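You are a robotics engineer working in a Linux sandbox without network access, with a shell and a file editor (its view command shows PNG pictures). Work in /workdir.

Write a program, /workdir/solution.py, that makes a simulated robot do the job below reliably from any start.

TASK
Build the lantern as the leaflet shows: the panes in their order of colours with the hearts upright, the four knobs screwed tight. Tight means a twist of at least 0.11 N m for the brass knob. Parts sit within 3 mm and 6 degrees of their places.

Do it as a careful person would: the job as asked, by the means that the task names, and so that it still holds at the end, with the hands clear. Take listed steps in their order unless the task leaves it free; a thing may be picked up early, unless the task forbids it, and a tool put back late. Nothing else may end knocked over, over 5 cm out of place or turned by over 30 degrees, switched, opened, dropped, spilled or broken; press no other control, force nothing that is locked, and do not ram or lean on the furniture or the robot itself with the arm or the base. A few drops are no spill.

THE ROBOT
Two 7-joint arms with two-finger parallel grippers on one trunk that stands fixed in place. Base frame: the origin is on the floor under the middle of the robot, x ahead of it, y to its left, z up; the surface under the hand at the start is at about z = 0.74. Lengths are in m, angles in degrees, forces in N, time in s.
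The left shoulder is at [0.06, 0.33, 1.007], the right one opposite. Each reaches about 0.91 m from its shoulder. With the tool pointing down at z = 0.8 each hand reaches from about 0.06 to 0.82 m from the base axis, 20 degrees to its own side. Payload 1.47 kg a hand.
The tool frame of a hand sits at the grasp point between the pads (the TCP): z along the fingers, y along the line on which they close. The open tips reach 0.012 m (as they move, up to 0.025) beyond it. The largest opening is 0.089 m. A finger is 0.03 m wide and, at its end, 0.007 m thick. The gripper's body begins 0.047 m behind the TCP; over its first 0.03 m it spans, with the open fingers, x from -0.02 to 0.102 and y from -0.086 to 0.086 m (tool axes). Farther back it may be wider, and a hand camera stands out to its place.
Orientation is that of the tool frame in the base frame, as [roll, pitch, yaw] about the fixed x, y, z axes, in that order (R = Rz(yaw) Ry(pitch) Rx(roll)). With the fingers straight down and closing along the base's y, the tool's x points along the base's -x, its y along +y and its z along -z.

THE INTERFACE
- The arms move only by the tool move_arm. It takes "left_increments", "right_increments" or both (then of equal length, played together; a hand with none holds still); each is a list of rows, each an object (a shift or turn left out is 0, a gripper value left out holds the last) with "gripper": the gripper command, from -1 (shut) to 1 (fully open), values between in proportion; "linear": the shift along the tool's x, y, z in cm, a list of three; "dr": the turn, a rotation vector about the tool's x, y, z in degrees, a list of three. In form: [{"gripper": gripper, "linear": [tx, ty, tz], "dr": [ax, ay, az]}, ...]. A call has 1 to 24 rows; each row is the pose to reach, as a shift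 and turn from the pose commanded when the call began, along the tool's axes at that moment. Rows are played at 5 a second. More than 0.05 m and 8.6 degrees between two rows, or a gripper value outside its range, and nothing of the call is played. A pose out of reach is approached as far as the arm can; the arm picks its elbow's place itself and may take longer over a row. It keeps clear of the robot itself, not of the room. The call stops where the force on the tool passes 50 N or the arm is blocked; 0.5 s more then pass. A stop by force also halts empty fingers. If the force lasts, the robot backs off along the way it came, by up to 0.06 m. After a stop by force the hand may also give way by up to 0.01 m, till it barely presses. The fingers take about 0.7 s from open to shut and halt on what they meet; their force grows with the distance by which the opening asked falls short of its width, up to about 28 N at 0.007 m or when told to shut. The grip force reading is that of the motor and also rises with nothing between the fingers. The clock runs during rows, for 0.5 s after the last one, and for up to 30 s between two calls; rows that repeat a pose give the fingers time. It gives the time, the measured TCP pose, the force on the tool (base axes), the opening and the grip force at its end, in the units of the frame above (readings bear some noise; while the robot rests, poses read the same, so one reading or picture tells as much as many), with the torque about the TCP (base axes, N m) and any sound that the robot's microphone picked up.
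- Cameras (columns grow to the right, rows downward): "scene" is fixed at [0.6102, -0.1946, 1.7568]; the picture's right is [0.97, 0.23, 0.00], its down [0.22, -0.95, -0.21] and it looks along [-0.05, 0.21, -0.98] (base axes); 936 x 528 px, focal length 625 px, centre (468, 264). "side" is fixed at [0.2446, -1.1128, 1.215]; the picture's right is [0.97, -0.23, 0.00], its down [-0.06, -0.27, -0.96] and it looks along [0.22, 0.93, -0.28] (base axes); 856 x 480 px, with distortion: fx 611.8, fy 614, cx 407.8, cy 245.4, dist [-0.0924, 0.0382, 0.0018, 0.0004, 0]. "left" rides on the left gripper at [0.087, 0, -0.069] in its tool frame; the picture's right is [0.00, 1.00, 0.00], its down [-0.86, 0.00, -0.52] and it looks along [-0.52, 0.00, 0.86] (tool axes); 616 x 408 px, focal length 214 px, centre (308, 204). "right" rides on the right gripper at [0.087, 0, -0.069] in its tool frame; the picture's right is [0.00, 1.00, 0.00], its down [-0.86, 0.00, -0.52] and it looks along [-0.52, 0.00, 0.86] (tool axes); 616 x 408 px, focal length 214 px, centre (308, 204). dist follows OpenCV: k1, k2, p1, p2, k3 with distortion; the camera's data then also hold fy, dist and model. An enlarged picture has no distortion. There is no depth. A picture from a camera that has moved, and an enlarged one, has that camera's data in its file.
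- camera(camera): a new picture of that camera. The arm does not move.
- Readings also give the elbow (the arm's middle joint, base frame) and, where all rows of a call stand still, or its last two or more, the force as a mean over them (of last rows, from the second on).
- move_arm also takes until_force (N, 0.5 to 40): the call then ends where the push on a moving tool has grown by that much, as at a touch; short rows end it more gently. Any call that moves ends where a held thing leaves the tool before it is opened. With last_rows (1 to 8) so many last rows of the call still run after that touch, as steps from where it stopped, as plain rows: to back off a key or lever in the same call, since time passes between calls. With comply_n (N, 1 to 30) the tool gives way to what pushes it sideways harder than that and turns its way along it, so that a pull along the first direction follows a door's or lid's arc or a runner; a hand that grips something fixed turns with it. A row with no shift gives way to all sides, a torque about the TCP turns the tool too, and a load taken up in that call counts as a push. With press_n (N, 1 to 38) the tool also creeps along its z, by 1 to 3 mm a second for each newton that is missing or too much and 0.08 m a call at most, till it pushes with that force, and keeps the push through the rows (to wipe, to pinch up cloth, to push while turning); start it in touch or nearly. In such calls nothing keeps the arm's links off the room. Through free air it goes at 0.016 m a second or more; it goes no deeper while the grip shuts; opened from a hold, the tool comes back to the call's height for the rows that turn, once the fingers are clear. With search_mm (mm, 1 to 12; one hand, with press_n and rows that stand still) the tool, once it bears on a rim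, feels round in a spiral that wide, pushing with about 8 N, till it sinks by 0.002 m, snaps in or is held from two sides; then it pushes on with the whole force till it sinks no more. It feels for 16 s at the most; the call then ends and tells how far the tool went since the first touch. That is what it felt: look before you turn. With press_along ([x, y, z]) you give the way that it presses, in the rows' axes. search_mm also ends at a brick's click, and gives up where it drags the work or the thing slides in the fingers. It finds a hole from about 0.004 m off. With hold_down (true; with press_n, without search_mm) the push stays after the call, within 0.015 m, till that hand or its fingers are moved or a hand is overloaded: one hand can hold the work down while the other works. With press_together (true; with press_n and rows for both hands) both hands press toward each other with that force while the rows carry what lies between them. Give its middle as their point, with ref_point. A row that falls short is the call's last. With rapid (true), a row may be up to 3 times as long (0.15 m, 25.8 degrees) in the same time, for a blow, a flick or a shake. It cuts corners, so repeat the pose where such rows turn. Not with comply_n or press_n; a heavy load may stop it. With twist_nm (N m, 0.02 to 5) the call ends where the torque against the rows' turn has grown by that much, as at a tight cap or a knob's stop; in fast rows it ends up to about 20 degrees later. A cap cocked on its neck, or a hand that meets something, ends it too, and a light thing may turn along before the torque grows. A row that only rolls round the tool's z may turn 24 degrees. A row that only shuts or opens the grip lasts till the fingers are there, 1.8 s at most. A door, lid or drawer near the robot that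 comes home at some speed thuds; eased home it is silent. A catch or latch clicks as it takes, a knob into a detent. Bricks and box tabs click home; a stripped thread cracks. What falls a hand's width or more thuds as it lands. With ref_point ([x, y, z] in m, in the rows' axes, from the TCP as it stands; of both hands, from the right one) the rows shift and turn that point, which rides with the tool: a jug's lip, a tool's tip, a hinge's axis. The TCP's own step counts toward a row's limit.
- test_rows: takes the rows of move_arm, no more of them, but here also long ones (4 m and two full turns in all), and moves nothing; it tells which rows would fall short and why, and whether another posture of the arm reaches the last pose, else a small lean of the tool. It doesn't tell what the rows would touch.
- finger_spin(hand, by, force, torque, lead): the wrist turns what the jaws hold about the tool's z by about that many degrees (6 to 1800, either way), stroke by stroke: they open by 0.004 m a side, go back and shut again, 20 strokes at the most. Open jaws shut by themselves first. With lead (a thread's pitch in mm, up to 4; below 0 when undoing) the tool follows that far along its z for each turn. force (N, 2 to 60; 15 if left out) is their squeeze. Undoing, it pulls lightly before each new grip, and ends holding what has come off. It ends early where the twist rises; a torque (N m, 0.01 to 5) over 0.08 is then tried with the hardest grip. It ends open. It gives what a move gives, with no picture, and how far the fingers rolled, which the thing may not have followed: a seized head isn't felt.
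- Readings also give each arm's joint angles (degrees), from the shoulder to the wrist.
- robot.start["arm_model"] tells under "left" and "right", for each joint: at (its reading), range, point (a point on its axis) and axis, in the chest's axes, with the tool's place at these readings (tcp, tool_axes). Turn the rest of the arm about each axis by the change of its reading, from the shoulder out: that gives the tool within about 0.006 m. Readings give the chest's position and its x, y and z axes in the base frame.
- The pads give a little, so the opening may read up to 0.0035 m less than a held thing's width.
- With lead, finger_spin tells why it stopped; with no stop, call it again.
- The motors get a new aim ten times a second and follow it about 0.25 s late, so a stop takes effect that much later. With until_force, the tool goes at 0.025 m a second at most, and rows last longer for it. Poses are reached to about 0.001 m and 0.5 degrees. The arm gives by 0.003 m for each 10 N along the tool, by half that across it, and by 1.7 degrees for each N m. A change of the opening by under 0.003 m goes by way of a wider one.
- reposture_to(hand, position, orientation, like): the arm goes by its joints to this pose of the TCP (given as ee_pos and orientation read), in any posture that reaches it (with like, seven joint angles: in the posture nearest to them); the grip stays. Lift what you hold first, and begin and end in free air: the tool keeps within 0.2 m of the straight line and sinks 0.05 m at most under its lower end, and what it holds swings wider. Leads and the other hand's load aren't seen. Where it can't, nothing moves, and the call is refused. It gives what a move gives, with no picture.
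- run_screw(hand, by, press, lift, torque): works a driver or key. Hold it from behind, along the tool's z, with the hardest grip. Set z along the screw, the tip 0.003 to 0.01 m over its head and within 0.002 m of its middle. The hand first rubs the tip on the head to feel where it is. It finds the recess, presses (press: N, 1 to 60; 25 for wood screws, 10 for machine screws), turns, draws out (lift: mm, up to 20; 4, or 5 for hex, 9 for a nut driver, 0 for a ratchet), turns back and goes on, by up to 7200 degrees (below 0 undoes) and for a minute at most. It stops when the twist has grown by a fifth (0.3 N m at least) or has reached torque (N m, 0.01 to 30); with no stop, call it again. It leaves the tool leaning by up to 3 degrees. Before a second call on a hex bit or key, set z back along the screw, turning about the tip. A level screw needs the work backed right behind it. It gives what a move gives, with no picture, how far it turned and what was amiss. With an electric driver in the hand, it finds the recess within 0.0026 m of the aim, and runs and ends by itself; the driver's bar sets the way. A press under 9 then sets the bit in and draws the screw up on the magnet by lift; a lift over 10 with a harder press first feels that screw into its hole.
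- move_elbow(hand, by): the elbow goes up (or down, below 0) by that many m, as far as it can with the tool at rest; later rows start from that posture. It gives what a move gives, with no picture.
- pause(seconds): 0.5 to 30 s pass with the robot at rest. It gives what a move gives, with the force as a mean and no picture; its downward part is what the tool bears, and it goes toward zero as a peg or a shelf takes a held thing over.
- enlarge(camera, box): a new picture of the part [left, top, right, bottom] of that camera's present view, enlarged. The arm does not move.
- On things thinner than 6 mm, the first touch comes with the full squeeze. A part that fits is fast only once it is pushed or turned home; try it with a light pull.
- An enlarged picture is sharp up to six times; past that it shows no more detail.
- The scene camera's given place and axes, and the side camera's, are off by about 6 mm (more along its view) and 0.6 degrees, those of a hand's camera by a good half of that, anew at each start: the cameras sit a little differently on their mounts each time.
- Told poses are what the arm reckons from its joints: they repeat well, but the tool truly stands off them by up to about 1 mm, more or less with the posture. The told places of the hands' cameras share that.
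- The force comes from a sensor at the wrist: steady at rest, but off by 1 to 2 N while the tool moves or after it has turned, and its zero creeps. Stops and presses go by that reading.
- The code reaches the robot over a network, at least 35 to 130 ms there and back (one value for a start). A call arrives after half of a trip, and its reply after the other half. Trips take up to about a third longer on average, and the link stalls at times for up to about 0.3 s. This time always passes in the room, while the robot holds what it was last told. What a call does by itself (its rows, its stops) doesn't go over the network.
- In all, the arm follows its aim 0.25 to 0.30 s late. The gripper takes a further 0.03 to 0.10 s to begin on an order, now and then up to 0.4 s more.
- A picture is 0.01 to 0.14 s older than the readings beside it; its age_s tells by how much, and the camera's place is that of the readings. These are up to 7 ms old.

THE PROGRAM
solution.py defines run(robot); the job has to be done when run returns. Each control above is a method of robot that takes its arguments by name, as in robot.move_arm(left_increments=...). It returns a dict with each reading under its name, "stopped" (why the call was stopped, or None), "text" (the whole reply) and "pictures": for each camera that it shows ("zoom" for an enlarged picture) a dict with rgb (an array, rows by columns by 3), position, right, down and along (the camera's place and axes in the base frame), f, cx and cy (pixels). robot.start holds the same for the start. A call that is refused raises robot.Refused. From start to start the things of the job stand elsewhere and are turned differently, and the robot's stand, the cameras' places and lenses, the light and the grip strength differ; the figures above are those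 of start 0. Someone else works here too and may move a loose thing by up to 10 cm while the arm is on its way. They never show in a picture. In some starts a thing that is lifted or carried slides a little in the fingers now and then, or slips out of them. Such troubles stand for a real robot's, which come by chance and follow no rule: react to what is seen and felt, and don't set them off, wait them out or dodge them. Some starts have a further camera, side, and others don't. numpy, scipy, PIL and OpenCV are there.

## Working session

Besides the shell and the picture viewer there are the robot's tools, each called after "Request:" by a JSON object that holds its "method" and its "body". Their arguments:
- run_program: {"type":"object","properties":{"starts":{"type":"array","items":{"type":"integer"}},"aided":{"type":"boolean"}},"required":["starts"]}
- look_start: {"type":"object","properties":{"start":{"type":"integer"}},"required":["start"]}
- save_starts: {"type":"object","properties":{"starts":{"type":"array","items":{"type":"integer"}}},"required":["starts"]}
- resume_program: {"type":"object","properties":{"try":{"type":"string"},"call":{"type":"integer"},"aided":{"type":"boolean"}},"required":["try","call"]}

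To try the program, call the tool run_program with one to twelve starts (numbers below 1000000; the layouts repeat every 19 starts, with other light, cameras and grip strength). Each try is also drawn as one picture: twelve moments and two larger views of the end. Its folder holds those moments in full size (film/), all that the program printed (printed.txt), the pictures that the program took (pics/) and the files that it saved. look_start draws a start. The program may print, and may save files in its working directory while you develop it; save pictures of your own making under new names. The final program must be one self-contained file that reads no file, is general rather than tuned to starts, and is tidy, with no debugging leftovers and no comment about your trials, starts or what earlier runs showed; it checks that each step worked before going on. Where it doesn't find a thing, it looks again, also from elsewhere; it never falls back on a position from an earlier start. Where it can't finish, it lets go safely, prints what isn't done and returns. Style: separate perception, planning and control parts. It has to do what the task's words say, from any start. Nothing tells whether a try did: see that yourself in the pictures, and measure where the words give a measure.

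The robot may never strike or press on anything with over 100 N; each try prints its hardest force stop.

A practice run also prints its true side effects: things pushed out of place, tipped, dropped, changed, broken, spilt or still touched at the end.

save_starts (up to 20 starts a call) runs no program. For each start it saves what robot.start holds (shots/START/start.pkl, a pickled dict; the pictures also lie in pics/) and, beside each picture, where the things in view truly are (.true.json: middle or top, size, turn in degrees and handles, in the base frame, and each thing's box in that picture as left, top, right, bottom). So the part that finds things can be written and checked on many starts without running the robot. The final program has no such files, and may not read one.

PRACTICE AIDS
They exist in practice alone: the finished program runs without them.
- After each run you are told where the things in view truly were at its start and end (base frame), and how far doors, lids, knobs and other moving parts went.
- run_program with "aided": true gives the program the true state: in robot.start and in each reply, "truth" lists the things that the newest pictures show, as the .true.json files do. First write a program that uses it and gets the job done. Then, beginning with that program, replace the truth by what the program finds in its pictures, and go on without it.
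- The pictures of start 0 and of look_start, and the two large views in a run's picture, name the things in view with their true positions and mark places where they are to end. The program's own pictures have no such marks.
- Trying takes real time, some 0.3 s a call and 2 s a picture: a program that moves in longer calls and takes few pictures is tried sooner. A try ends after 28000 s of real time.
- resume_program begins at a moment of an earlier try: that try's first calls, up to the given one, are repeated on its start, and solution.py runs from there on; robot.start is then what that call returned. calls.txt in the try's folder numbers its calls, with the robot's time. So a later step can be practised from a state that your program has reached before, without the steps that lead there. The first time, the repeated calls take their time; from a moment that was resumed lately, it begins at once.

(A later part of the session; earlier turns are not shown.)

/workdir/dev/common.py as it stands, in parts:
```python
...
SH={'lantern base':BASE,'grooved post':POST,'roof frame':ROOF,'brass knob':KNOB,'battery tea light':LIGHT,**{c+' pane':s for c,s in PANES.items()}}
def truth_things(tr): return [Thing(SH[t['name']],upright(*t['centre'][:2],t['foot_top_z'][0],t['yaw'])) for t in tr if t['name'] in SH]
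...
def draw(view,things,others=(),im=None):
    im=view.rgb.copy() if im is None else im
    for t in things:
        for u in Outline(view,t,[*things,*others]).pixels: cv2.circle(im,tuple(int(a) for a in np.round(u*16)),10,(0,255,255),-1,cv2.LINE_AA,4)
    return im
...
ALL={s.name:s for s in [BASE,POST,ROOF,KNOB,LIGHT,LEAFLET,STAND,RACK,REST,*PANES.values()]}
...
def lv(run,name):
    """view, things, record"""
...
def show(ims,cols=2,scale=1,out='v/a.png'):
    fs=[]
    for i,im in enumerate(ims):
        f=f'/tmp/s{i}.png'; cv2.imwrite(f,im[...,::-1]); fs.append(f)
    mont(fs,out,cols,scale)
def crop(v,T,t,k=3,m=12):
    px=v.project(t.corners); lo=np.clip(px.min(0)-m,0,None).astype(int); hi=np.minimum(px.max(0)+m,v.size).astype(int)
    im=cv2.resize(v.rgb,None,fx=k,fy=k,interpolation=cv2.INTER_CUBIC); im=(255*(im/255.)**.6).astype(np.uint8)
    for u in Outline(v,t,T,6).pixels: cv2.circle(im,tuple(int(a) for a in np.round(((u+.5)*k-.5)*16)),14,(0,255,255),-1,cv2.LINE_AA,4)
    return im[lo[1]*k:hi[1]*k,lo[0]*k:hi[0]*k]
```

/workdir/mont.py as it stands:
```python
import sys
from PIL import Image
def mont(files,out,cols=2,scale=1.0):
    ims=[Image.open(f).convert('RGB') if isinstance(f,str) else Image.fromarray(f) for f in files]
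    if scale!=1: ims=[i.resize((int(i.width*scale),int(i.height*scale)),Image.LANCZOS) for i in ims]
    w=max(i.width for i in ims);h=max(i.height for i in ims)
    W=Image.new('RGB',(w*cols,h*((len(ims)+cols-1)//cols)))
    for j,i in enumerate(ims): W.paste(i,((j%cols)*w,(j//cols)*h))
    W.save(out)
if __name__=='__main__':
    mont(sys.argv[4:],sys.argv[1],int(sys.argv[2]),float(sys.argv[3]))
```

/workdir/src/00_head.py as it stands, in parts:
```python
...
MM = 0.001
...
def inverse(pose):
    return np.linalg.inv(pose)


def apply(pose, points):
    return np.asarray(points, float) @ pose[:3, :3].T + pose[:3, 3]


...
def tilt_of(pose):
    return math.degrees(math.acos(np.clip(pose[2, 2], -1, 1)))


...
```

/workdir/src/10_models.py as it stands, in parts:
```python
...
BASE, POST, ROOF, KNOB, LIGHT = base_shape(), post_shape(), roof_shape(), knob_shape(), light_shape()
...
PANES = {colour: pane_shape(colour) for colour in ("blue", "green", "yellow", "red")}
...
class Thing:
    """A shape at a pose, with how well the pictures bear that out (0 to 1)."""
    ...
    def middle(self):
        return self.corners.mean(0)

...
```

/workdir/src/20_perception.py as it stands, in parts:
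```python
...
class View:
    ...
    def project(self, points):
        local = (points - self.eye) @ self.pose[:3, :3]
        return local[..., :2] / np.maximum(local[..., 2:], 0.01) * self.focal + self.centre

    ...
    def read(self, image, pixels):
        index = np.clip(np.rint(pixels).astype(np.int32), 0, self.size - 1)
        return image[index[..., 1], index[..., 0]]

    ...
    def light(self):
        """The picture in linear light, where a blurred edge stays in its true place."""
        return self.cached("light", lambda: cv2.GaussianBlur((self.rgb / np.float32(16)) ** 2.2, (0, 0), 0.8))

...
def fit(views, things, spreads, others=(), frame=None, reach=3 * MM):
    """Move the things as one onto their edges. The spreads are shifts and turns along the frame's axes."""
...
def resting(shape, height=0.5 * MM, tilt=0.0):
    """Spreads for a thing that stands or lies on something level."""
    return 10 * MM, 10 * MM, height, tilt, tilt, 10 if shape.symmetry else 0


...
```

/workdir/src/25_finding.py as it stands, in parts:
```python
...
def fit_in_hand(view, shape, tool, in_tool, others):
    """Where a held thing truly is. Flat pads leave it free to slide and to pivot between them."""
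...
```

```bash
cd /workdir; f(){ grep -v "  settle" runs/012_start$1/log.txt | grep -B$3 -A$4 -m$5 "$2" | cut -c1-175; }; echo 112; f 112 slipped 6 2 1; echo 96; f 96 slipped 5 4 2; echo 97; f 97 sticks 14 0 1; echo 100; grep -v "  settle\|  feel\|refind\|lantern" runs/012_start100/log.txt | sed -n '/front right post/,/TROUBLE/p' | cut -c1-150
```

```text
112
 332 #112 ===== install tea light
 337 #114 refind v027 tea light [439.7 127.7 740.1|-0.5 0.3 -0.0] 0.87 [-0.3 -0.8  0.1]
 347 #118   feel False off [0.3 0.  0. ] F [ 0.2 -0.2  0. ] w 50.8
 350 #120 took left tea light [439.7 127.8 740.6|-1.1 0.4 -0.0] 0.87 cost 1.3 w 37.2 j3 0
 355 #122 inhand v029 d [-1.  -0.3 -0.6] [ 0.  -0.1  0. ] 0.69
 355 #122 lantern v029 [-0.08 -0.03 0.58|0.03 0.01 -0.29] 0.87 0.62 0.83 0.75 0.76
 364 #125 TROUBLE the tea light slipped out of the fingers
 371 #136 lantern v030 [-0.10 1.89 0.60|-0.07 -0.06 0.17] 0.92 0.83 0.82 0.99 0.82
 371 #136 stock roof  517 295 0.99; blue  650 -192 0.72; green 560 -204 0.72; yello 516 -211 0.86; red p 605 -198 0.71; knob 448 -263 0.99; knob 678 -277 0.97; knob 491 -288 0
96
 360 #124 ===== install front left post
 364 #126 refind v027 post [625.3 281.1 751.2|-0.3 -0.3 -93.3] 0.93 [-0.8 -0.5 -0.8]
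 377 #130   feel False off [ 0.  -0.1 -0.2] F [ 0.2 -0.1 -0.2] w 38.1
 380 #132 took left post [625.1 281.6 752.1|-0.1 -0.5 -93.5] 0.93 cost 0.8 w 20.1 j3 6
 384 #133 STOP stopped in row 14 (left hand): the held thing left the tool; the commanded pose is now the measured one
 384 #133 TROUBLE the post slipped out of the fingers
 389 #146 lantern v029 [-0.85 0.73 0.01|-0.05 0.03 -0.16] 0.99 0.81 0.95 0.91
 389 #146 stock roof  650 410 0.99; post 606 254 0.94; blue  692 -134 0.81; green 602 -135 0.79; yello 561 -141 0.56; red p 647 -135 0.79; knob 692 -55 0.98; knob 577 -251 0.9
 409 #150 refind v030 post [604.9 254.3 750.5|0.1 -0.3 -94.4] 0.93 [-1.5 -0.1 -1.5]
 422 #156   feel False off [-0.   0.4 -0.4] F [0.  0.4 0. ] w 38.1
--
 646 #263 refind v050 red pane [647.4 -135.1 749.3|0.1 -0.0 89.9] 0.99 [ 0.6 -0.4 -0.7]
 658 #269   feel False off [-0.1 -0.  -0.3] F [ 0.  -0.1  0. ] w 24.0
 662 #271 took right red pane [647.9 -133.8 749.2|0.2 -0.2 90.1] 0.99 cost 0.9 w 4.8 j3 9
 665 #272 SOUND thud
 665 #272 STOP stopped in row 10 (right hand): the held thing left the tool; the commanded pose is now the measured one
 665 #272 TROUBLE the red pane slipped out of the fingers
 670 #285 lantern v052 [-0.46 0.24 0.71|-0.09 0.06 0.10] 0.95 0.85 0.83 0.87 1.00 0.61 1.00 1.00 0.51
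 670 #285 stock roof  650 410 0.98; red p 641 -133 0.58; knob 692 -55 0.99; knob 630 -65 0.98; knob 577 -251 0.98; knob 690 -211 0.93
 685 #289 refind v053 red pane [641.7 -135.9 749.3|-0.1 -0.1 89.9] 0.87 [ 1.1 -3.1 -0.7]
 697 #295   feel False off [-0.1  0.3  0. ] F [0. 0. 0.] w 24.0
97
 494 #199   feel False off [ 0.2 -0.4  0.2] F [-0.2  0.1 -0.5] w 4.8
 498 #201   feel False off [ 0.3 -0.   0.1] F [-0.1 -0.1 -0.5] w 4.8
 501 #202 TROUBLE the left hand was stopped: stopped in row 6 (left hand): the force on the tool changed by as much as was asked; the commanded pose now lies on the row's line
 503 #204 inhand v043 d [-0.7 -0.1  0.4] [-0.  -1.5  0.1] 0.87
 503 #204 lantern v043 [0.06 0.11 -0.66|-0.02 0.02 0.64] 0.92 0.84 0.83 0.87 0.84 0.82 0.77 1.00
 503 #204 grooves [ 39.1   0.2 100. ] [-38.8  -0.3 100. ]
 512 #208   feel False off [ 0.2 -0.2  0.5] F [ 0.3  0.1 -0.3] w 4.8
 516 #210   feel False off [0.4 0.  0.4] F [ 0.  -0.2 -0.2] w 4.8
 520 #212   feel True off [-0.1  0.4 79.9] F [-0.5 -0.4  0.8] w 4.8
 522 #213   feel True off [-0.4  0.1 11.8] F [ 0.  -0.2  0.9] w 4.8
 524 #215   feel True off [ 0.6 -0.4 80. ] F [-0.1 -0.1  1. ] w 4.8
 526 #216   feel True off [ 0.1 -0.3 11.9] F [-0.1  0.1  0.9] w 4.8
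 529 #218   feel True off [ 0.2 -0.8 79.7] F [-0.6 -0.1  0.6] w 4.8
 531 #219   feel True off [ 0.4 -0.9 11.9] F [-0.4  0.   0.9] w 4.8
 532 #220 TROUBLE the yellow pane sticks on its way down
100
 281 #111 ===== install front right post
 311 #122 took left post [641.5 172.9 752.0|-0.1 -0.1 -55.1] 0.93 cost 1.0 w 20.0 j3 12
 316 #124 inhand v025 d [ 1.5 -0.3 -0.6] [ 0.2  1.4 -0. ] 0.87
 333 #131 posts -0.4/0.98 -0.1/0.79 -0.4/0.84 true 0.0 0.0 1.0
 333 #131 inspect [-1.27 -0.51 1.48|-0.08 0.34 0.44] 0.98
 333 #131 ===== install front left post
 354 #141 took left post [675.9 124.0 751.9|-0.0 -0.0 -145.2] 0.97 cost 0.8 w 20.0 j3 15
 359 #143 inhand v029 d [-0.8 -0.1 -1.2] [ 0.1 -0.2  0. ] 0.89
 394 #161 posts -0.2/0.98 0.1/0.90 -0.6/0.74 0.5/0.97 true 0.0 0.0 1.0 1.0
 394 #161 inspect [-0.07 -0.25 -0.76|0.26 -0.03 0.57] 0.97
 394 #161 ===== install tea light
 411 #169 took left tea light [520.5 183.9 740.0|-0.0 0.9 0.0] 0.75 cost 1.4 w 37.3 j3 5
 416 #171 inhand v033 d [-0.5 -0.1 -0.5] [ 0.  -0.7  0. ] 0.67
 432 #178 posts -0.1/0.82 -0.1/0.84 0.9/0.78 -0.1/0.76 true 0.0 0.0 1.0 1.0
 432 #178 inspect [0.09 -0.30 -0.81|-0.06 0.11 0.00] 0.95
 432 #178 ===== install blue pane
 460 #193 took right blue pane [701.7 -162.2 750.1|-0.3 0.3 103.0] 0.74 cost 1.5 w 4.8 j3 5
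 464 #195 inhand v037 d [-0.4  0.1  0.4] [-0.1  0.7  0.2] 0.89
 464 #195 grooves [ 38.9   0.  100. ] [-39.1  -0.  100. ]
 493 #209 posts -0.4/0.98 0.3/0.91 0.0/0.80 1.5/0.90 true 0.0 0.0 1.0 1.0
 493 #209 inspect [-1.19 -0.13 0.10|0.00 -0.08 0.00] 1.00
 493 #209 ===== install green pane
 510 #217 took right green pane [614.3 -182.2 749.6|0.1 0.0 103.0] 0.80 cost 1.6 w 4.8 j3 3
 515 #219 inhand v041 d [ 1.3 -0.1  0.4] [-0.1  0.2  0.1] 0.85
 515 #219 grooves [ 39.    0.1 100. ] [-39.1   0.2 100. ]
 552 #238 posts -1.2/0.93 -0.2/0.90 1.0/0.77 0.7/0.73 true -1.0 0.0 1.0 1.0
 552 #238 inspect [-0.61 -0.35 -0.41|0.00 0.05 -0.47] 1.00
 552 #238 ===== install yellow pane
 569 #246 took right yellow pane [570.6 -192.7 749.5|0.1 0.1 103.0] 0.99 cost 1.0 w 5.5 j3 3
 574 #248 inhand v045 d [ 3.8  0.3 11.3] [-0.3  1.6 -0.1] 0.78
 574 #248 grooves [ 38.7  -0.7 100. ] [-39.7  -0.7 100. ]
 609 #266 TROUBLE the yellow pane sticks on its way down
```

```bash
cd /workdir; sed -n '120,127p' runs/012_start112/calls.txt; sed -n '/^ 574 #248 groov/,/^ 62/p' runs/012_start100/log.txt | grep -v settle| cut -c1-110|head -14; grep -B22 -m1 "second corner" runs/012_start111/log.txt | grep -v settle | cut -c1-110 | head -12;  grep "inhand\|took\|TROUB" runs/012_start111/log.txt | sed -n 13,22p | cut -c1-110; cat > /tmp/t.py <<'E'
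exec(open('/workdir/dev/common.py').read())
ims=[]
for run,n in (('012_start112',29),('012_start100',45),('012_start100',46),('012_start97',42),('012_start97',43),('012_start111',50)):
    v,T,r=lv(run,n)
    if r['load']: T.append(fit_in_hand(v,ALL[r['load'][0]],r['tool'],r['load'][1],T))
    ims.append(draw(v,T[-1:],T)); print(run,n,r['load'] and r['load'][0],[(t['centre'],t['yaw'],t['tilt']) for t in r['truth'] if SH.get(t['name']) is T[-1].shape],T[-1].middle.round(4)*1000,tilt_of(T[-1].pose))
show(ims,3,.8)
E
python3 /tmp/t.py
```

```text
120 350.4 s move_arm
121 355.0 s move_arm
122 355.9 s enlarge
123 361.1 s move_arm
124 362.7 s move_arm
125 364.3 s move_arm
126 367.1 s move_arm
127 370.2 s reposture_to
 574 #248 grooves [ 38.7  -0.7 100. ] [-39.7  -0.7 100. ]
 584 #252   feel False off [-0.7 -0.3 -0.2] F [ 0.4 -1.5 -0.1] w 5.5
 591 #256   feel False off [-0.5  0.2 -0.3] F [-0.2 -1.8 -0.2] w 5.5
 597 #258   feel True off [ 0.5 -0.3 13.2] F [-0.1 -1.6 -0.4] w 5.3
 599 #259   feel True off [ 0.6 -0.5 10. ] F [ 1.3 -1.9  0.1] w 5.3
 602 #261   feel True off [ 0.7 -0.4 10.4] F [-0.4 -1.1  0.3] w 5.3
 603 #262   feel True off [ 0.5 -0.5 12. ] F [ 0.  -1.2  0.3] w 5.3
 606 #264   feel True off [ 0.8 -0.5 10.3] F [ 0.  -1.4  0.5] w 5.3
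 608 #265   feel True off [ 0.5 -0.5 12. ] F [ 0.  -1.2  0. ] w 4.8
 609 #266 TROUBLE the yellow pane sticks on its way down
 612 #268 inhand v046 d [-1.3  0.8 12.2] [-0.5 -0.5  0.4] 0.96
 612 #268 lantern v046 [-0.20 10.51 0.14|-0.02 0.10 0.53] 0.88 0.87 0.62 0.37 0.84 0.83 0.87 1.00
 612 #268 grooves [ 38.5   0.2 100. ] [-38.9   0.9 100. ]
 620 #270   feel True off [0.1 0.2 2.9] F [-0.1  0.1  0.8] w 4.8
 447 #161   feel False off [-0.4 -0.3 -0.2] F [-0.1 -0.1 -0.2] w 23.6
 450 #163 took right blue pane [622.4 -264.5 750.3|-0.2 0.1 76.3] 0.77 cost 1.5 w 4.9 j3 4
 455 #165 inhand v037 d [ 2.1 -0.3 -1.5] [0.1 1.5 0.1] 0.88
 455 #165 lantern v037 [-0.55 0.21 0.09|-0.07 0.01 -0.33] 0.94 0.91 0.91 0.65 0.88 0.95
 455 #165 grooves [ 38.8  -0.1 100. ] [-39.1   0.1 100. ]
 462 #167   feel False off [0.  0.2 0.2] F [ 0.   0.  -0.4] w 4.9
 469 #171   feel True off [-0.1  0.2  3.2] F [-0.1  0.1  0.8] w 4.9
 473 #174   feel True off [0.4 0.3 3.3] F [ 0.4 -0.3  0.7] w 4.9
 481 #179   feel True off [-0.3  0.4  3.1] F [-0.2  0.   0.2] w 4.9
 490 #184   feel True off [ 0.4 -0.4  3. ] F [-0.1 -0.1  0.7] w 4.9
 498 #189   feel True off [-0.4 -0.5  3.6] F [ 0.  -0.4  0.8] w 4.9
 503 #192   feel True off [-0.  -0.2  3.2] F [0.1 0.  0.4] w 4.9
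 450 #163 took right blue pane [622.4 -264.5 750.3|-0.2 0.1 76.3] 0.77 cost 1.5 w 4.9 j3 4
 455 #165 inhand v037 d [ 2.1 -0.3 -1.5] [0.1 1.5 0.1] 0.88
 509 #196 TROUBLE the pane's second corner doesn't find its groove
 511 #198 inhand v038 d [ 0.5 -0.  -0.4] [ 0.  -0.   0.1] 0.88
 571 #233 TROUBLE the pane's second corner doesn't find its groove
 573 #235 inhand v039 d [ 1.   0.1 -0.4] [-0.   0.9 -0. ] 0.85
 626 #265 TROUBLE the pane's second corner doesn't find its groove
 631 #267 inhand v040 d [-4.   0.3  1.6] [-0.1 -1.2  0. ] 0.92
 657 #280 took right blue pane [622.3 -265.2 749.8|-0.1 0.1 -103.5] 0.71 cost 1.5 w 4.9 j3 2
 662 #282 inhand v043 d [ 1.6 -0.  -1.3] [0.  1.  0.1] 0.88
012_start112 29 tea light [([0.511, -0.054, 0.902], -73.0, 0)] [510.2 -54.9 903.1] 0.24610921303288114
012_start100 45 yellow pane [([0.551, -0.076, 0.907], 1.0, 0)] [552.7 -75.7 921.4] 1.6736206606869346
012_start100 46 yellow pane [([0.55, -0.076, 0.918], 1.0, 1)] [550.5 -75.5 920.5] 0.6067034376351086
012_start97 42 yellow pane [([0.559, 0.031, 0.933], -158.0, 0)] [558.1  30.6 923. ] 4.095490560524141
012_start97 43 yellow pane [([0.559, 0.031, 0.942], -158.0, 6)] [559.1  30.9 931.5] 0.5221351761882195
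012_start111 50 None [([0.752, -0.341, 0.753], -135.0, 0), ([0.73, -0.282, 0.753], 84.0, 0), ([0.51, -0.16, 0.753], -105.0, 0), ([0.514, -0.36, 0.753], 173.0, 0)] [ 729.7 -282.5  753. ] 0.0
```

View /workdir/v/a.png

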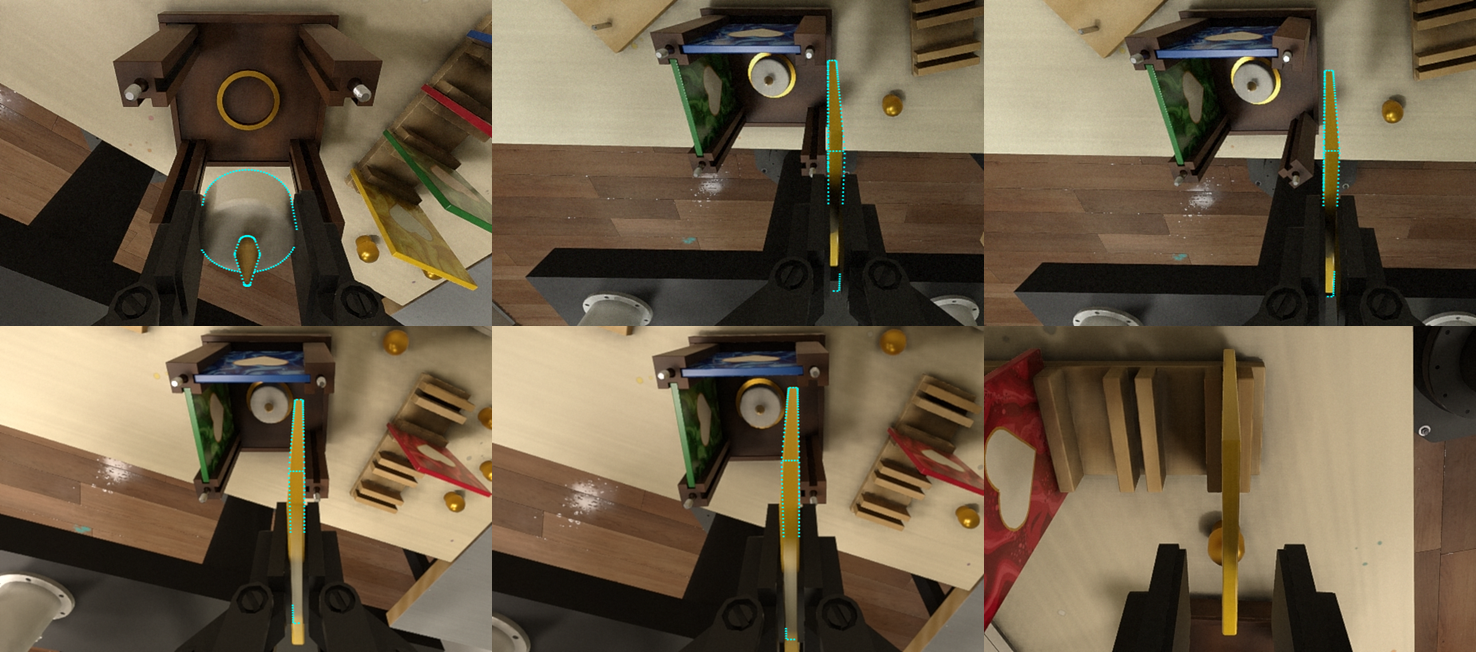

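```bash
cd /workdir; sed -n '/^ 355 #122 lantern/,/^ 371/p' runs/012_start112/log.txt | cut -c1-150; grep -B7 "took right yellow" runs/012_start100/log.txt | head -8 | cut -c1-130; echo; grep -h -A1 "^ *[0-9]* #[0-9]* took" runs/012_*/log.txt | grep -v "^--" | awk '/took/{n=$5;w=$(NF-2)} /inhand/{$1=$2=$3=$4=$5="";print n,w,$0}' | sort | awk '{printf "%s;", $0} END{print ""}' | tr -s ' '; cat > /tmp/t.py <<'E'
exec(open('/workdir/dev/common.py').read())
ims=[]
for run,n in (('012_start112',30),):
    v,T,r=lv(run,n); print([(t['centre'],t['yaw'],t['tilt']) for t in r['truth'] if 'tea' in t['name']]); ims.append(cv2.resize(v.rgb,None,fx=.35,fy=.35,interpolation=cv2.INTER_AREA))
for run,n in (('012_start111',37),('012_start111',38)):
    v,T,r=lv(run,n); T.append(fit_in_hand(v,ALL[r['load'][0]],r['tool'],r['load'][1],T)); print([(t['centre'],t['yaw'],t['tilt']) for t in r['truth'] if SH.get(t['name']) is T[-1].shape],T[-1].middle.round(4)*1000,tilt_of(T[-1].pose))
ims.append(draw(v,T))
show(ims,2,1)
E
python3 /tmp/t.py
```

```text
 355 #122 lantern v029 [-0.08 -0.03 0.58|0.03 0.01 -0.29] 0.87 0.62 0.83 0.75 0.76
 364 #125   settle [ 1.  -0.7  4.9]
 364 #125 TROUBLE the tea light slipped out of the fingers
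 371 #136 lantern v030 [-0.10 1.89 0.60|-0.07 -0.06 0.17] 0.92 0.83 0.82 0.99 0.82
 552 #238 lantern v042 [-0.38 0.05 0.38|-0.26 0.08 0.25] 0.91 0.93 0.76 0.63 0.73 0.73 0.92 0.88
 552 #238 posts -1.2/0.93 -0.2/0.90 1.0/0.77 0.7/0.73 true -1.0 0.0 1.0 1.0
 552 #238 inspect [-0.61 -0.35 -0.41|0.00 0.05 -0.47] 1.00
 552 #238 ===== install yellow pane
 556 #240 refind v043 yellow pane [570.5 -192.8 749.6|-0.0 0.1 103.0] 0.99 [-0.8 -0.1 -0.4]
 562 #243   settle [-0.  -0.   0.5]
 565 #244   feel False off [ 0.3  0.5 -0. ] F [0.1 0.  0.1] w 23.9
 569 #246 took right yellow pane [570.6 -192.7 749.5|0.1 0.1 103.0] 0.99 cost 1.0 w 5.5 j3 3

blue 4.7 [ 0.3 -0.1 0. ] [-0. 0. 0.1] 0.99;blue 4.8 [ 0.2 -0. -0.8] [-0. 0.7 -0.1] 0.86;blue 4.8 [ 0.5 0.2 -0.4] [-0.1 0.5 0.3] 0.97;blue 4.8 [-0.1 0.4 -0.3] [-0.2 0.2 0.3] 0.94;blue 4.8 [-0.3 0. -0.1] [ 0. -0.1 0. ] 0.99;blue 4.8 [-0.4 0.1 0.4] [-0.1 0.7 0.2] 0.89;blue 4.9 [ 1.6 -0. -1.3] [0. 1. 0.1] 0.88;blue 4.9 [ 2.1 -0.3 -1.5] [0.1 1.5 0.1] 0.88;green 4.7 [ 0.6 -0.5 -0.1] [0.2 0.5 0.1] 0.97;green 4.8 [ 0.1 0.3 -0.2] [-0.2 0.1 0.3] 1.00;green 4.8 [ 1.3 -0.1 0.4] [-0.1 0.2 0.1] 0.85;green 4.8 [ 2.1 -0.1 -1.3] [-0. 0.4 0.1] 0.93;green 4.8 [-0.2 0.8 -0.4] [-0.2 -0.2 -0.4] 0.92;green 4.8 [-0.5 -0.1 -0.2] [ 0. -0.2 0.3] 0.99;green 4.9 [ 0.2 -0. -1.3] [0. 0.4 0.1] 1.00;knob 21.6 [ 0.1 -0.1 -0.1] [ 0. 0.2 -0. ] 0.73;knob 21.6 [ 0.1 -0.1 -0.5] [ 0. 0.2 -0. ] 0.74;knob 21.6 [ 0.1 -0.2 -0.2] [-0. 0.2 -0. ] 0.58;knob 21.6 [ 0.1 0. -0.2] [ 0. 0.1 -0. ] 0.78;knob 21.6 [-0.8 0.2 0.6] [-0. 0.6 0. ] 0.66;knob 21.7 [ 0. -0. -0.8] [ 0. 0.2 -0. ] 0.77;knob 21.7 [ 0.1 -0.1 -0.6] [-0. 0.3 0. ] 0.72;knob 21.7 [-0.2 -0.1 -0.6] [ 0. -0.1 -0. ] 0.61;knob 21.7 [-0.8 0. 0.7] [-0. 0.4 0. ] 0.71;knob 21.7 [-0.9 0. 0.7] [ 0. 0.1 -0. ] 0.76;knob 21.7 [-1.1 -0.2 0.3] [0.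 0.8 0. ] 0.70;post 20.0 [ 0.1 0.1 -0.8] [-0.2 0.4 0. ] 0.94;post 20.0 [ 0.1 0.2 -0.4] [-0.2 0.4 0.2] 0.96;post 20.0 [ 1.5 -0.3 -0.6] [ 0.2 1.4 -0. ] 0.87;post 20.0 [-0.1 -0.1 -0.4] [ 0.1 0.4 -0. ] 0.98;post 20.0 [-0.3 -0.4 -0.4] [0.2 0.5 0. ] 0.87;post 20.0 [-0.4 -0.2 -1. ] [ 0.1 0.3 -0. ] 0.96;post 20.0 [-0.5 -0.1 -0.9] [0. 0.4 0. ] 0.88;post 20.0 [-0.5 -0.4 -1.1] [ 0.2 0.1 -0. ] 0.95;post 20.0 [-0.5 0. -0.7] [-0.2 0.2 -0. ] 0.98;post 20.0 [-0.5 0.3 -0.9] [-0.2 0.3 0.1] 0.90;post 20.0 [-0.6 -0.3 -0. ] [-0.1 0.4 0.1] 0.89;post 20.0 [-0.7 -0. -0. ] [-0.1 0. 0. ] 0.96;post 20.0 [-0.8 -0.1 -1.2] [ 0.1 -0.2 0. ] 0.89;post 20.0 [-0.8 -0.2 -1.1] [-0. 0.3 -0. ] 0.97;post 20.0 [-0.9 -0.2 -1. ] [-0. -0.1 0. ] 0.92;post 20.0 [-1. -0. -0.2] [-0.1 0.3 -0. ] 0.97;post 20.0 [-1.1 -0.2 -1. ] [0.1 0.1 0. ] 0.92;post 20.0 [-1.1 0.6 -0.2] [-0.3 0. 0.1] 0.94;post 20.0 [-1.4 -0.4 -1.3] [ 0.2 -0.1 -0. ] 0.97;post 20.0 [-1.6 -0.3 1.7] [ 0.2 -1.2 -0. ] 0.91;post 20.1 [ 0. 0.3 -0.9] [-0.2 0.5 0.1] 0.95;post 20.1 [ 0.1 -0.2 -0.8] [0.2 0.1 0. ] 0.96;post 20.1 [ 0.3 -0.3 0.9] [ 0.1 0.4 -0. ] 0.94;post 20.1 [-0.1 -0. 1.9] [0. 0.1 0. ] 0.94;post 20.1 [-0.4 -0.1 -0.6] [ 0.1 0.3 -0. ] 0.82;post 20.1 [-0.4 -0.1 2.5] [ 0. -0.3 0. ] 0.97;post 20.1 [-0.5 -0.3 -0.9] [ 0. 0.5 -0. ] 0.88;post 20.1 [-0.7 -0.1 -1.7] [ 0. 0.4 -0. ] 0.89;post 20.1 [-0.7 0.2 -1.1] [-0.2 0.1 0. ] 0.92;post 20.1 [-0.8 0.1 -0.5] [0. 0.3 0. ] 0.94;post 20.1 [-0.8 0.5 -1. ] [-0.2 -0.1 0. ] 0.95;post 20.1 [0.2 0.3 1.9] [-0.1 -0.2 0. ] 0.89;red 4.7 [-0.8 0.2 -0. ] [-0.1 0.3 0.2] 0.98;red 4.8 [ 0.3 0.2 -0.4] [-0.1 0.1 0.3] 1.00;red 4.8 [ 2.5 -0.2 -1.7] [0.1 0.4 0.2] 0.95;red 4.8 [-0.6 -0. -0.1] [ 0. 0.2 -0.1] 0.96;red 4.9 [-0.6 0. -0.4] [ 0. -0.7 -0.1] 0.95;roof 30.7 [-0.1 -0.1 -0. ] [-0.2 0.1 0. ] 0.95;roof 30.8 [ 0. -0. 0.] [-0.1 -0.1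 -0. ] 0.93;roof 30.8 [ 0.1 -0.2 -0.3] [-0.3 -0.2 -0. ] 0.91;roof 30.8 [ 0.3 -0.1 0.1] [-0.1 -0.1 0.4] 0.98;roof 31.3 [ 0.2 -0.2 -0.5] [0.4 0. 0.4] 0.95;tea 36.7 [-0. -0.1 -0.1] [ 0. -0.4 -0. ] 0.52;tea 36.7 [-0.7 -0.2 -1. ] [-0. -0.7 0. ] 0.69;tea 36.7 [-0.7 -0.3 -0.4] [ 0. -0.6 -0. ] 0.60;tea 36.8 [-0.6 0.1 -0.5] [-0. -0.4 -0. ] 0.51;tea 37.2 [-0.3 -0. -0.8] [-0. -0.4 -0. ] 0.32;tea 37.2 [-1. -0.3 -0.6] [ 0. -0.1 0. ] 0.69;tea 37.2 [-1. 0. -0.3] [-0. -0.5 0. ] 0.51;tea 37.2 [-1.5 -0.1 -0.9] [-0. -0.7 0. ] 0.73;tea 37.2 [-4.2 -0.2 2.2] [ 0. -12.1 -0. ] 0.28;tea 37.3 [-0.5 -0.1 -0.5] [ 0. -0.7 0. ] 0.67;yellow 4.7 [-0.4 -0.1 0.3] [0.1 0.3 0.1] 0.97;yellow 4.8 [ 0.8 -0.1 -0.8] [-0. 0.6 0.4] 0.97;yellow 4.8 [ 5.1 -0.1 13. ] [-0.3 2.3 0.2] 0.87;yellow 4.8 [-0. -0.1 -0.6] [-0.1 -0.1 0.3] 0.96;yellow 4.8 [-0.2 0. -0.2] [-0.1 0.3 0.4] 1.00;yellow 4.8 [-0.7 0.1 -0.3] [-0.1 -0. 0.1] 0.98;yellow 4.8 [-15.9 0.2 2.2] [ -0.1 -12.2 0.1] 0.79;yellow 4.8 [-3.2 0.3 9.8] [ 0. -4. 0.1] 0.72;yellow 4.8 [-4.9 0.2 10.6] [-0. -6.1 0.2] 0.81;yellow 4.9 [-0.4 0.2 -0.8] [-0. 0.3 0.2] 1.00;yellow 5.3 [ 4.4 -0.1 9.8] [ 0.1 4.2 -0. ] 0.71;yellow 5.5 [ 3.8 0.3 11.3] [-0.3 1.6 -0.1] 0.78;
[([0.321, 0.5, 1.034], 31.0, 1)]
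[([0.562, -0.052, 0.933], -108.0, 0)] [561.  -52.6 934. ] 1.5731248547288508
[([0.561, -0.051, 0.931], -108.0, 1)] [560.1 -52.3 932.5] 0.11133460739023875
```

View /workdir/v/a.png

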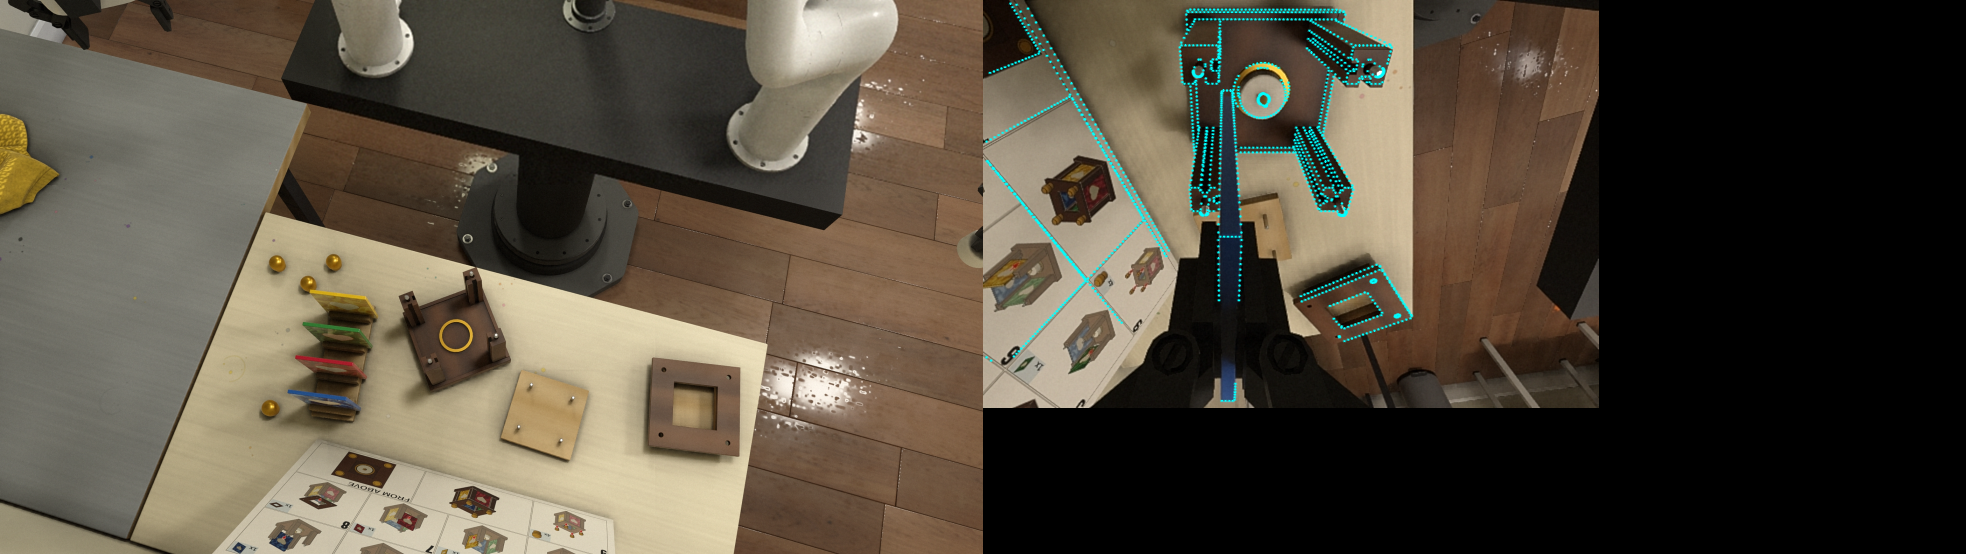

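```bash
cd /workdir
grep "refind.*tea\|TROUBLE the tea\|refind.*None" runs/012_*/log.txt | cut -c9-120 | head -24; cat > /tmp/t.py <<'E'
exec(open('/workdir/dev/common.py').read())
ims=[]
for run,n in (('012_start112',27),('012_start112',29),('012_start111',28)):
    v,T,r=lv(run,n)
    t=Thing(LIGHT,r['tool']@r['load'][1]) if r['load'] else [t for t in truth_things(r['truth']) if t.shape is LIGHT][0]
    t=fit([v],[t],(.002,.002,.0005,0,0,0))[0]; print(t.support)
    im=crop(v,[],t,3); ims.append(cv2.resize(im,None,fx=450/im.shape[0],fy=450/im.shape[0],interpolation=cv2.INTER_AREA))
v,T,r=lv('012_start100',43)
t=[t for t in truth_things(r['truth']) if t.shape is PANES['yellow']][0]; t=fit([v],[t],resting(t.shape))[0]
xs=np.arange(-45,45,.25)*MM; zs=np.arange(105,-5,-.25)*MM; sy=np.sign(apply(inverse(t.pose),v.eye)[1])*2.5*MM
im=cv2.remap(v.rgb,v.project(apply(t.pose,np.stack(np.broadcast_arrays(xs[None],sy,zs[:,None]),-1))).astype(np.float32),None,cv2.INTER_CUBIC); im[20::40,::3]=(0,0,255); im[::3,20::40]=(0,0,255); ims.append(im)
show(ims,4,1)
E
python3 /tmp/t.py
```

```text
_start100/log.txt: 398 #163 refind v031 tea light [520.5 183.6 739.8|-0.2 0.1 -0.0] 0.75 [-0.4 -0.2 -0.2]
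_start101/log.txt: 254 #83 refind v019 None 
_start101/log.txt: 395 #142 refind v032 tea light [502.6 260.2 740.2|0.1 -0.3 -0.0] 0.73 [-0.  -0.7  0.2]
_start106/log.txt: 156 #38 refind v010 tea light [545.7 -24.8 739.8|0.0 -0.2 -0.0] 0.76 [ 0.8  0.4 -0.2]
_start106/log.txt: 401 #143 refind v031 tea light [720.2 230.1 740.0|0.0 0.5 -30.0] 0.63 [ 0.2  0.1 -0. ]
_start110/log.txt: 361 #158 refind v031 tea light [521.2 158.0 739.8|-0.3 -0.0 0.0] 0.70 [-0.9 -0.8 -0.2]
_start111/log.txt: 344 #112 refind v026 tea light [706.3 216.0 739.7|-0.2 0.1 -0.0] 0.69 [-1.1  0.1 -0.3]
_start111/log.txt: 348 #114 TROUBLE the tea light has moved
_start111/log.txt: 353 #116 refind v028 None 
_start111/log.txt: 359 #118 refind v029 None 
_start111/log.txt: 359 #118 TROUBLE the tea light is not where it was seen
_start111/log.txt: 384 #132 refind v031 tea light [754.5 279.6 738.7|-0.3 -0.5 0.0] 1.00 [-0.3 -0.2 -1.3]
_start112/log.txt: 205 #55 refind v014 None 
_start112/log.txt: 337 #114 refind v027 tea light [439.7 127.7 740.1|-0.5 0.3 -0.0] 0.87 [-0.3 -0.8  0.1]
_start112/log.txt: 364 #125 TROUBLE the tea light slipped out of the fingers
_start112/log.txt: 389 #140 refind v031 None 
_start112/log.txt: 394 #142 refind v032 None 
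_start112/log.txt: 394 #142 TROUBLE the tea light is not where it was seen
_start112/log.txt: 417 #157 refind v034 None 
_start112/log.txt: 421 #159 refind v035 None 
_start112/log.txt: 421 #159 TROUBLE the tea light is not where it was seen
_start96/log.txt: 161 #39 refind v010 tea light [518.4 112.8 739.9|0.5 -0.1 -0.0] 0.62 [ 0.  -0.2 -0.1]
_start96/log.txt: 451 #169 refind v034 tea light [520.5 200.1 739.8|-0.0 0.3 -0.0] 0.65 [-0.4 -0.2 -0.2]
_start97/log.txt: 335 #123 refind v028 tea light [478.9 201.6 740.0|-0.5 0.0 -0.0] 0.82 [-0.6 -0.5  0. ]
0.8678773286656969
0.6953370158953116
0.0
```

View /workdir/v/a.png

```text
read_image /workdir/v/a.png failed: ret.returncode=1, ret.stderr=b'convert: the picture is 8312x450 pixels; each side may be at most 4096\n'
```

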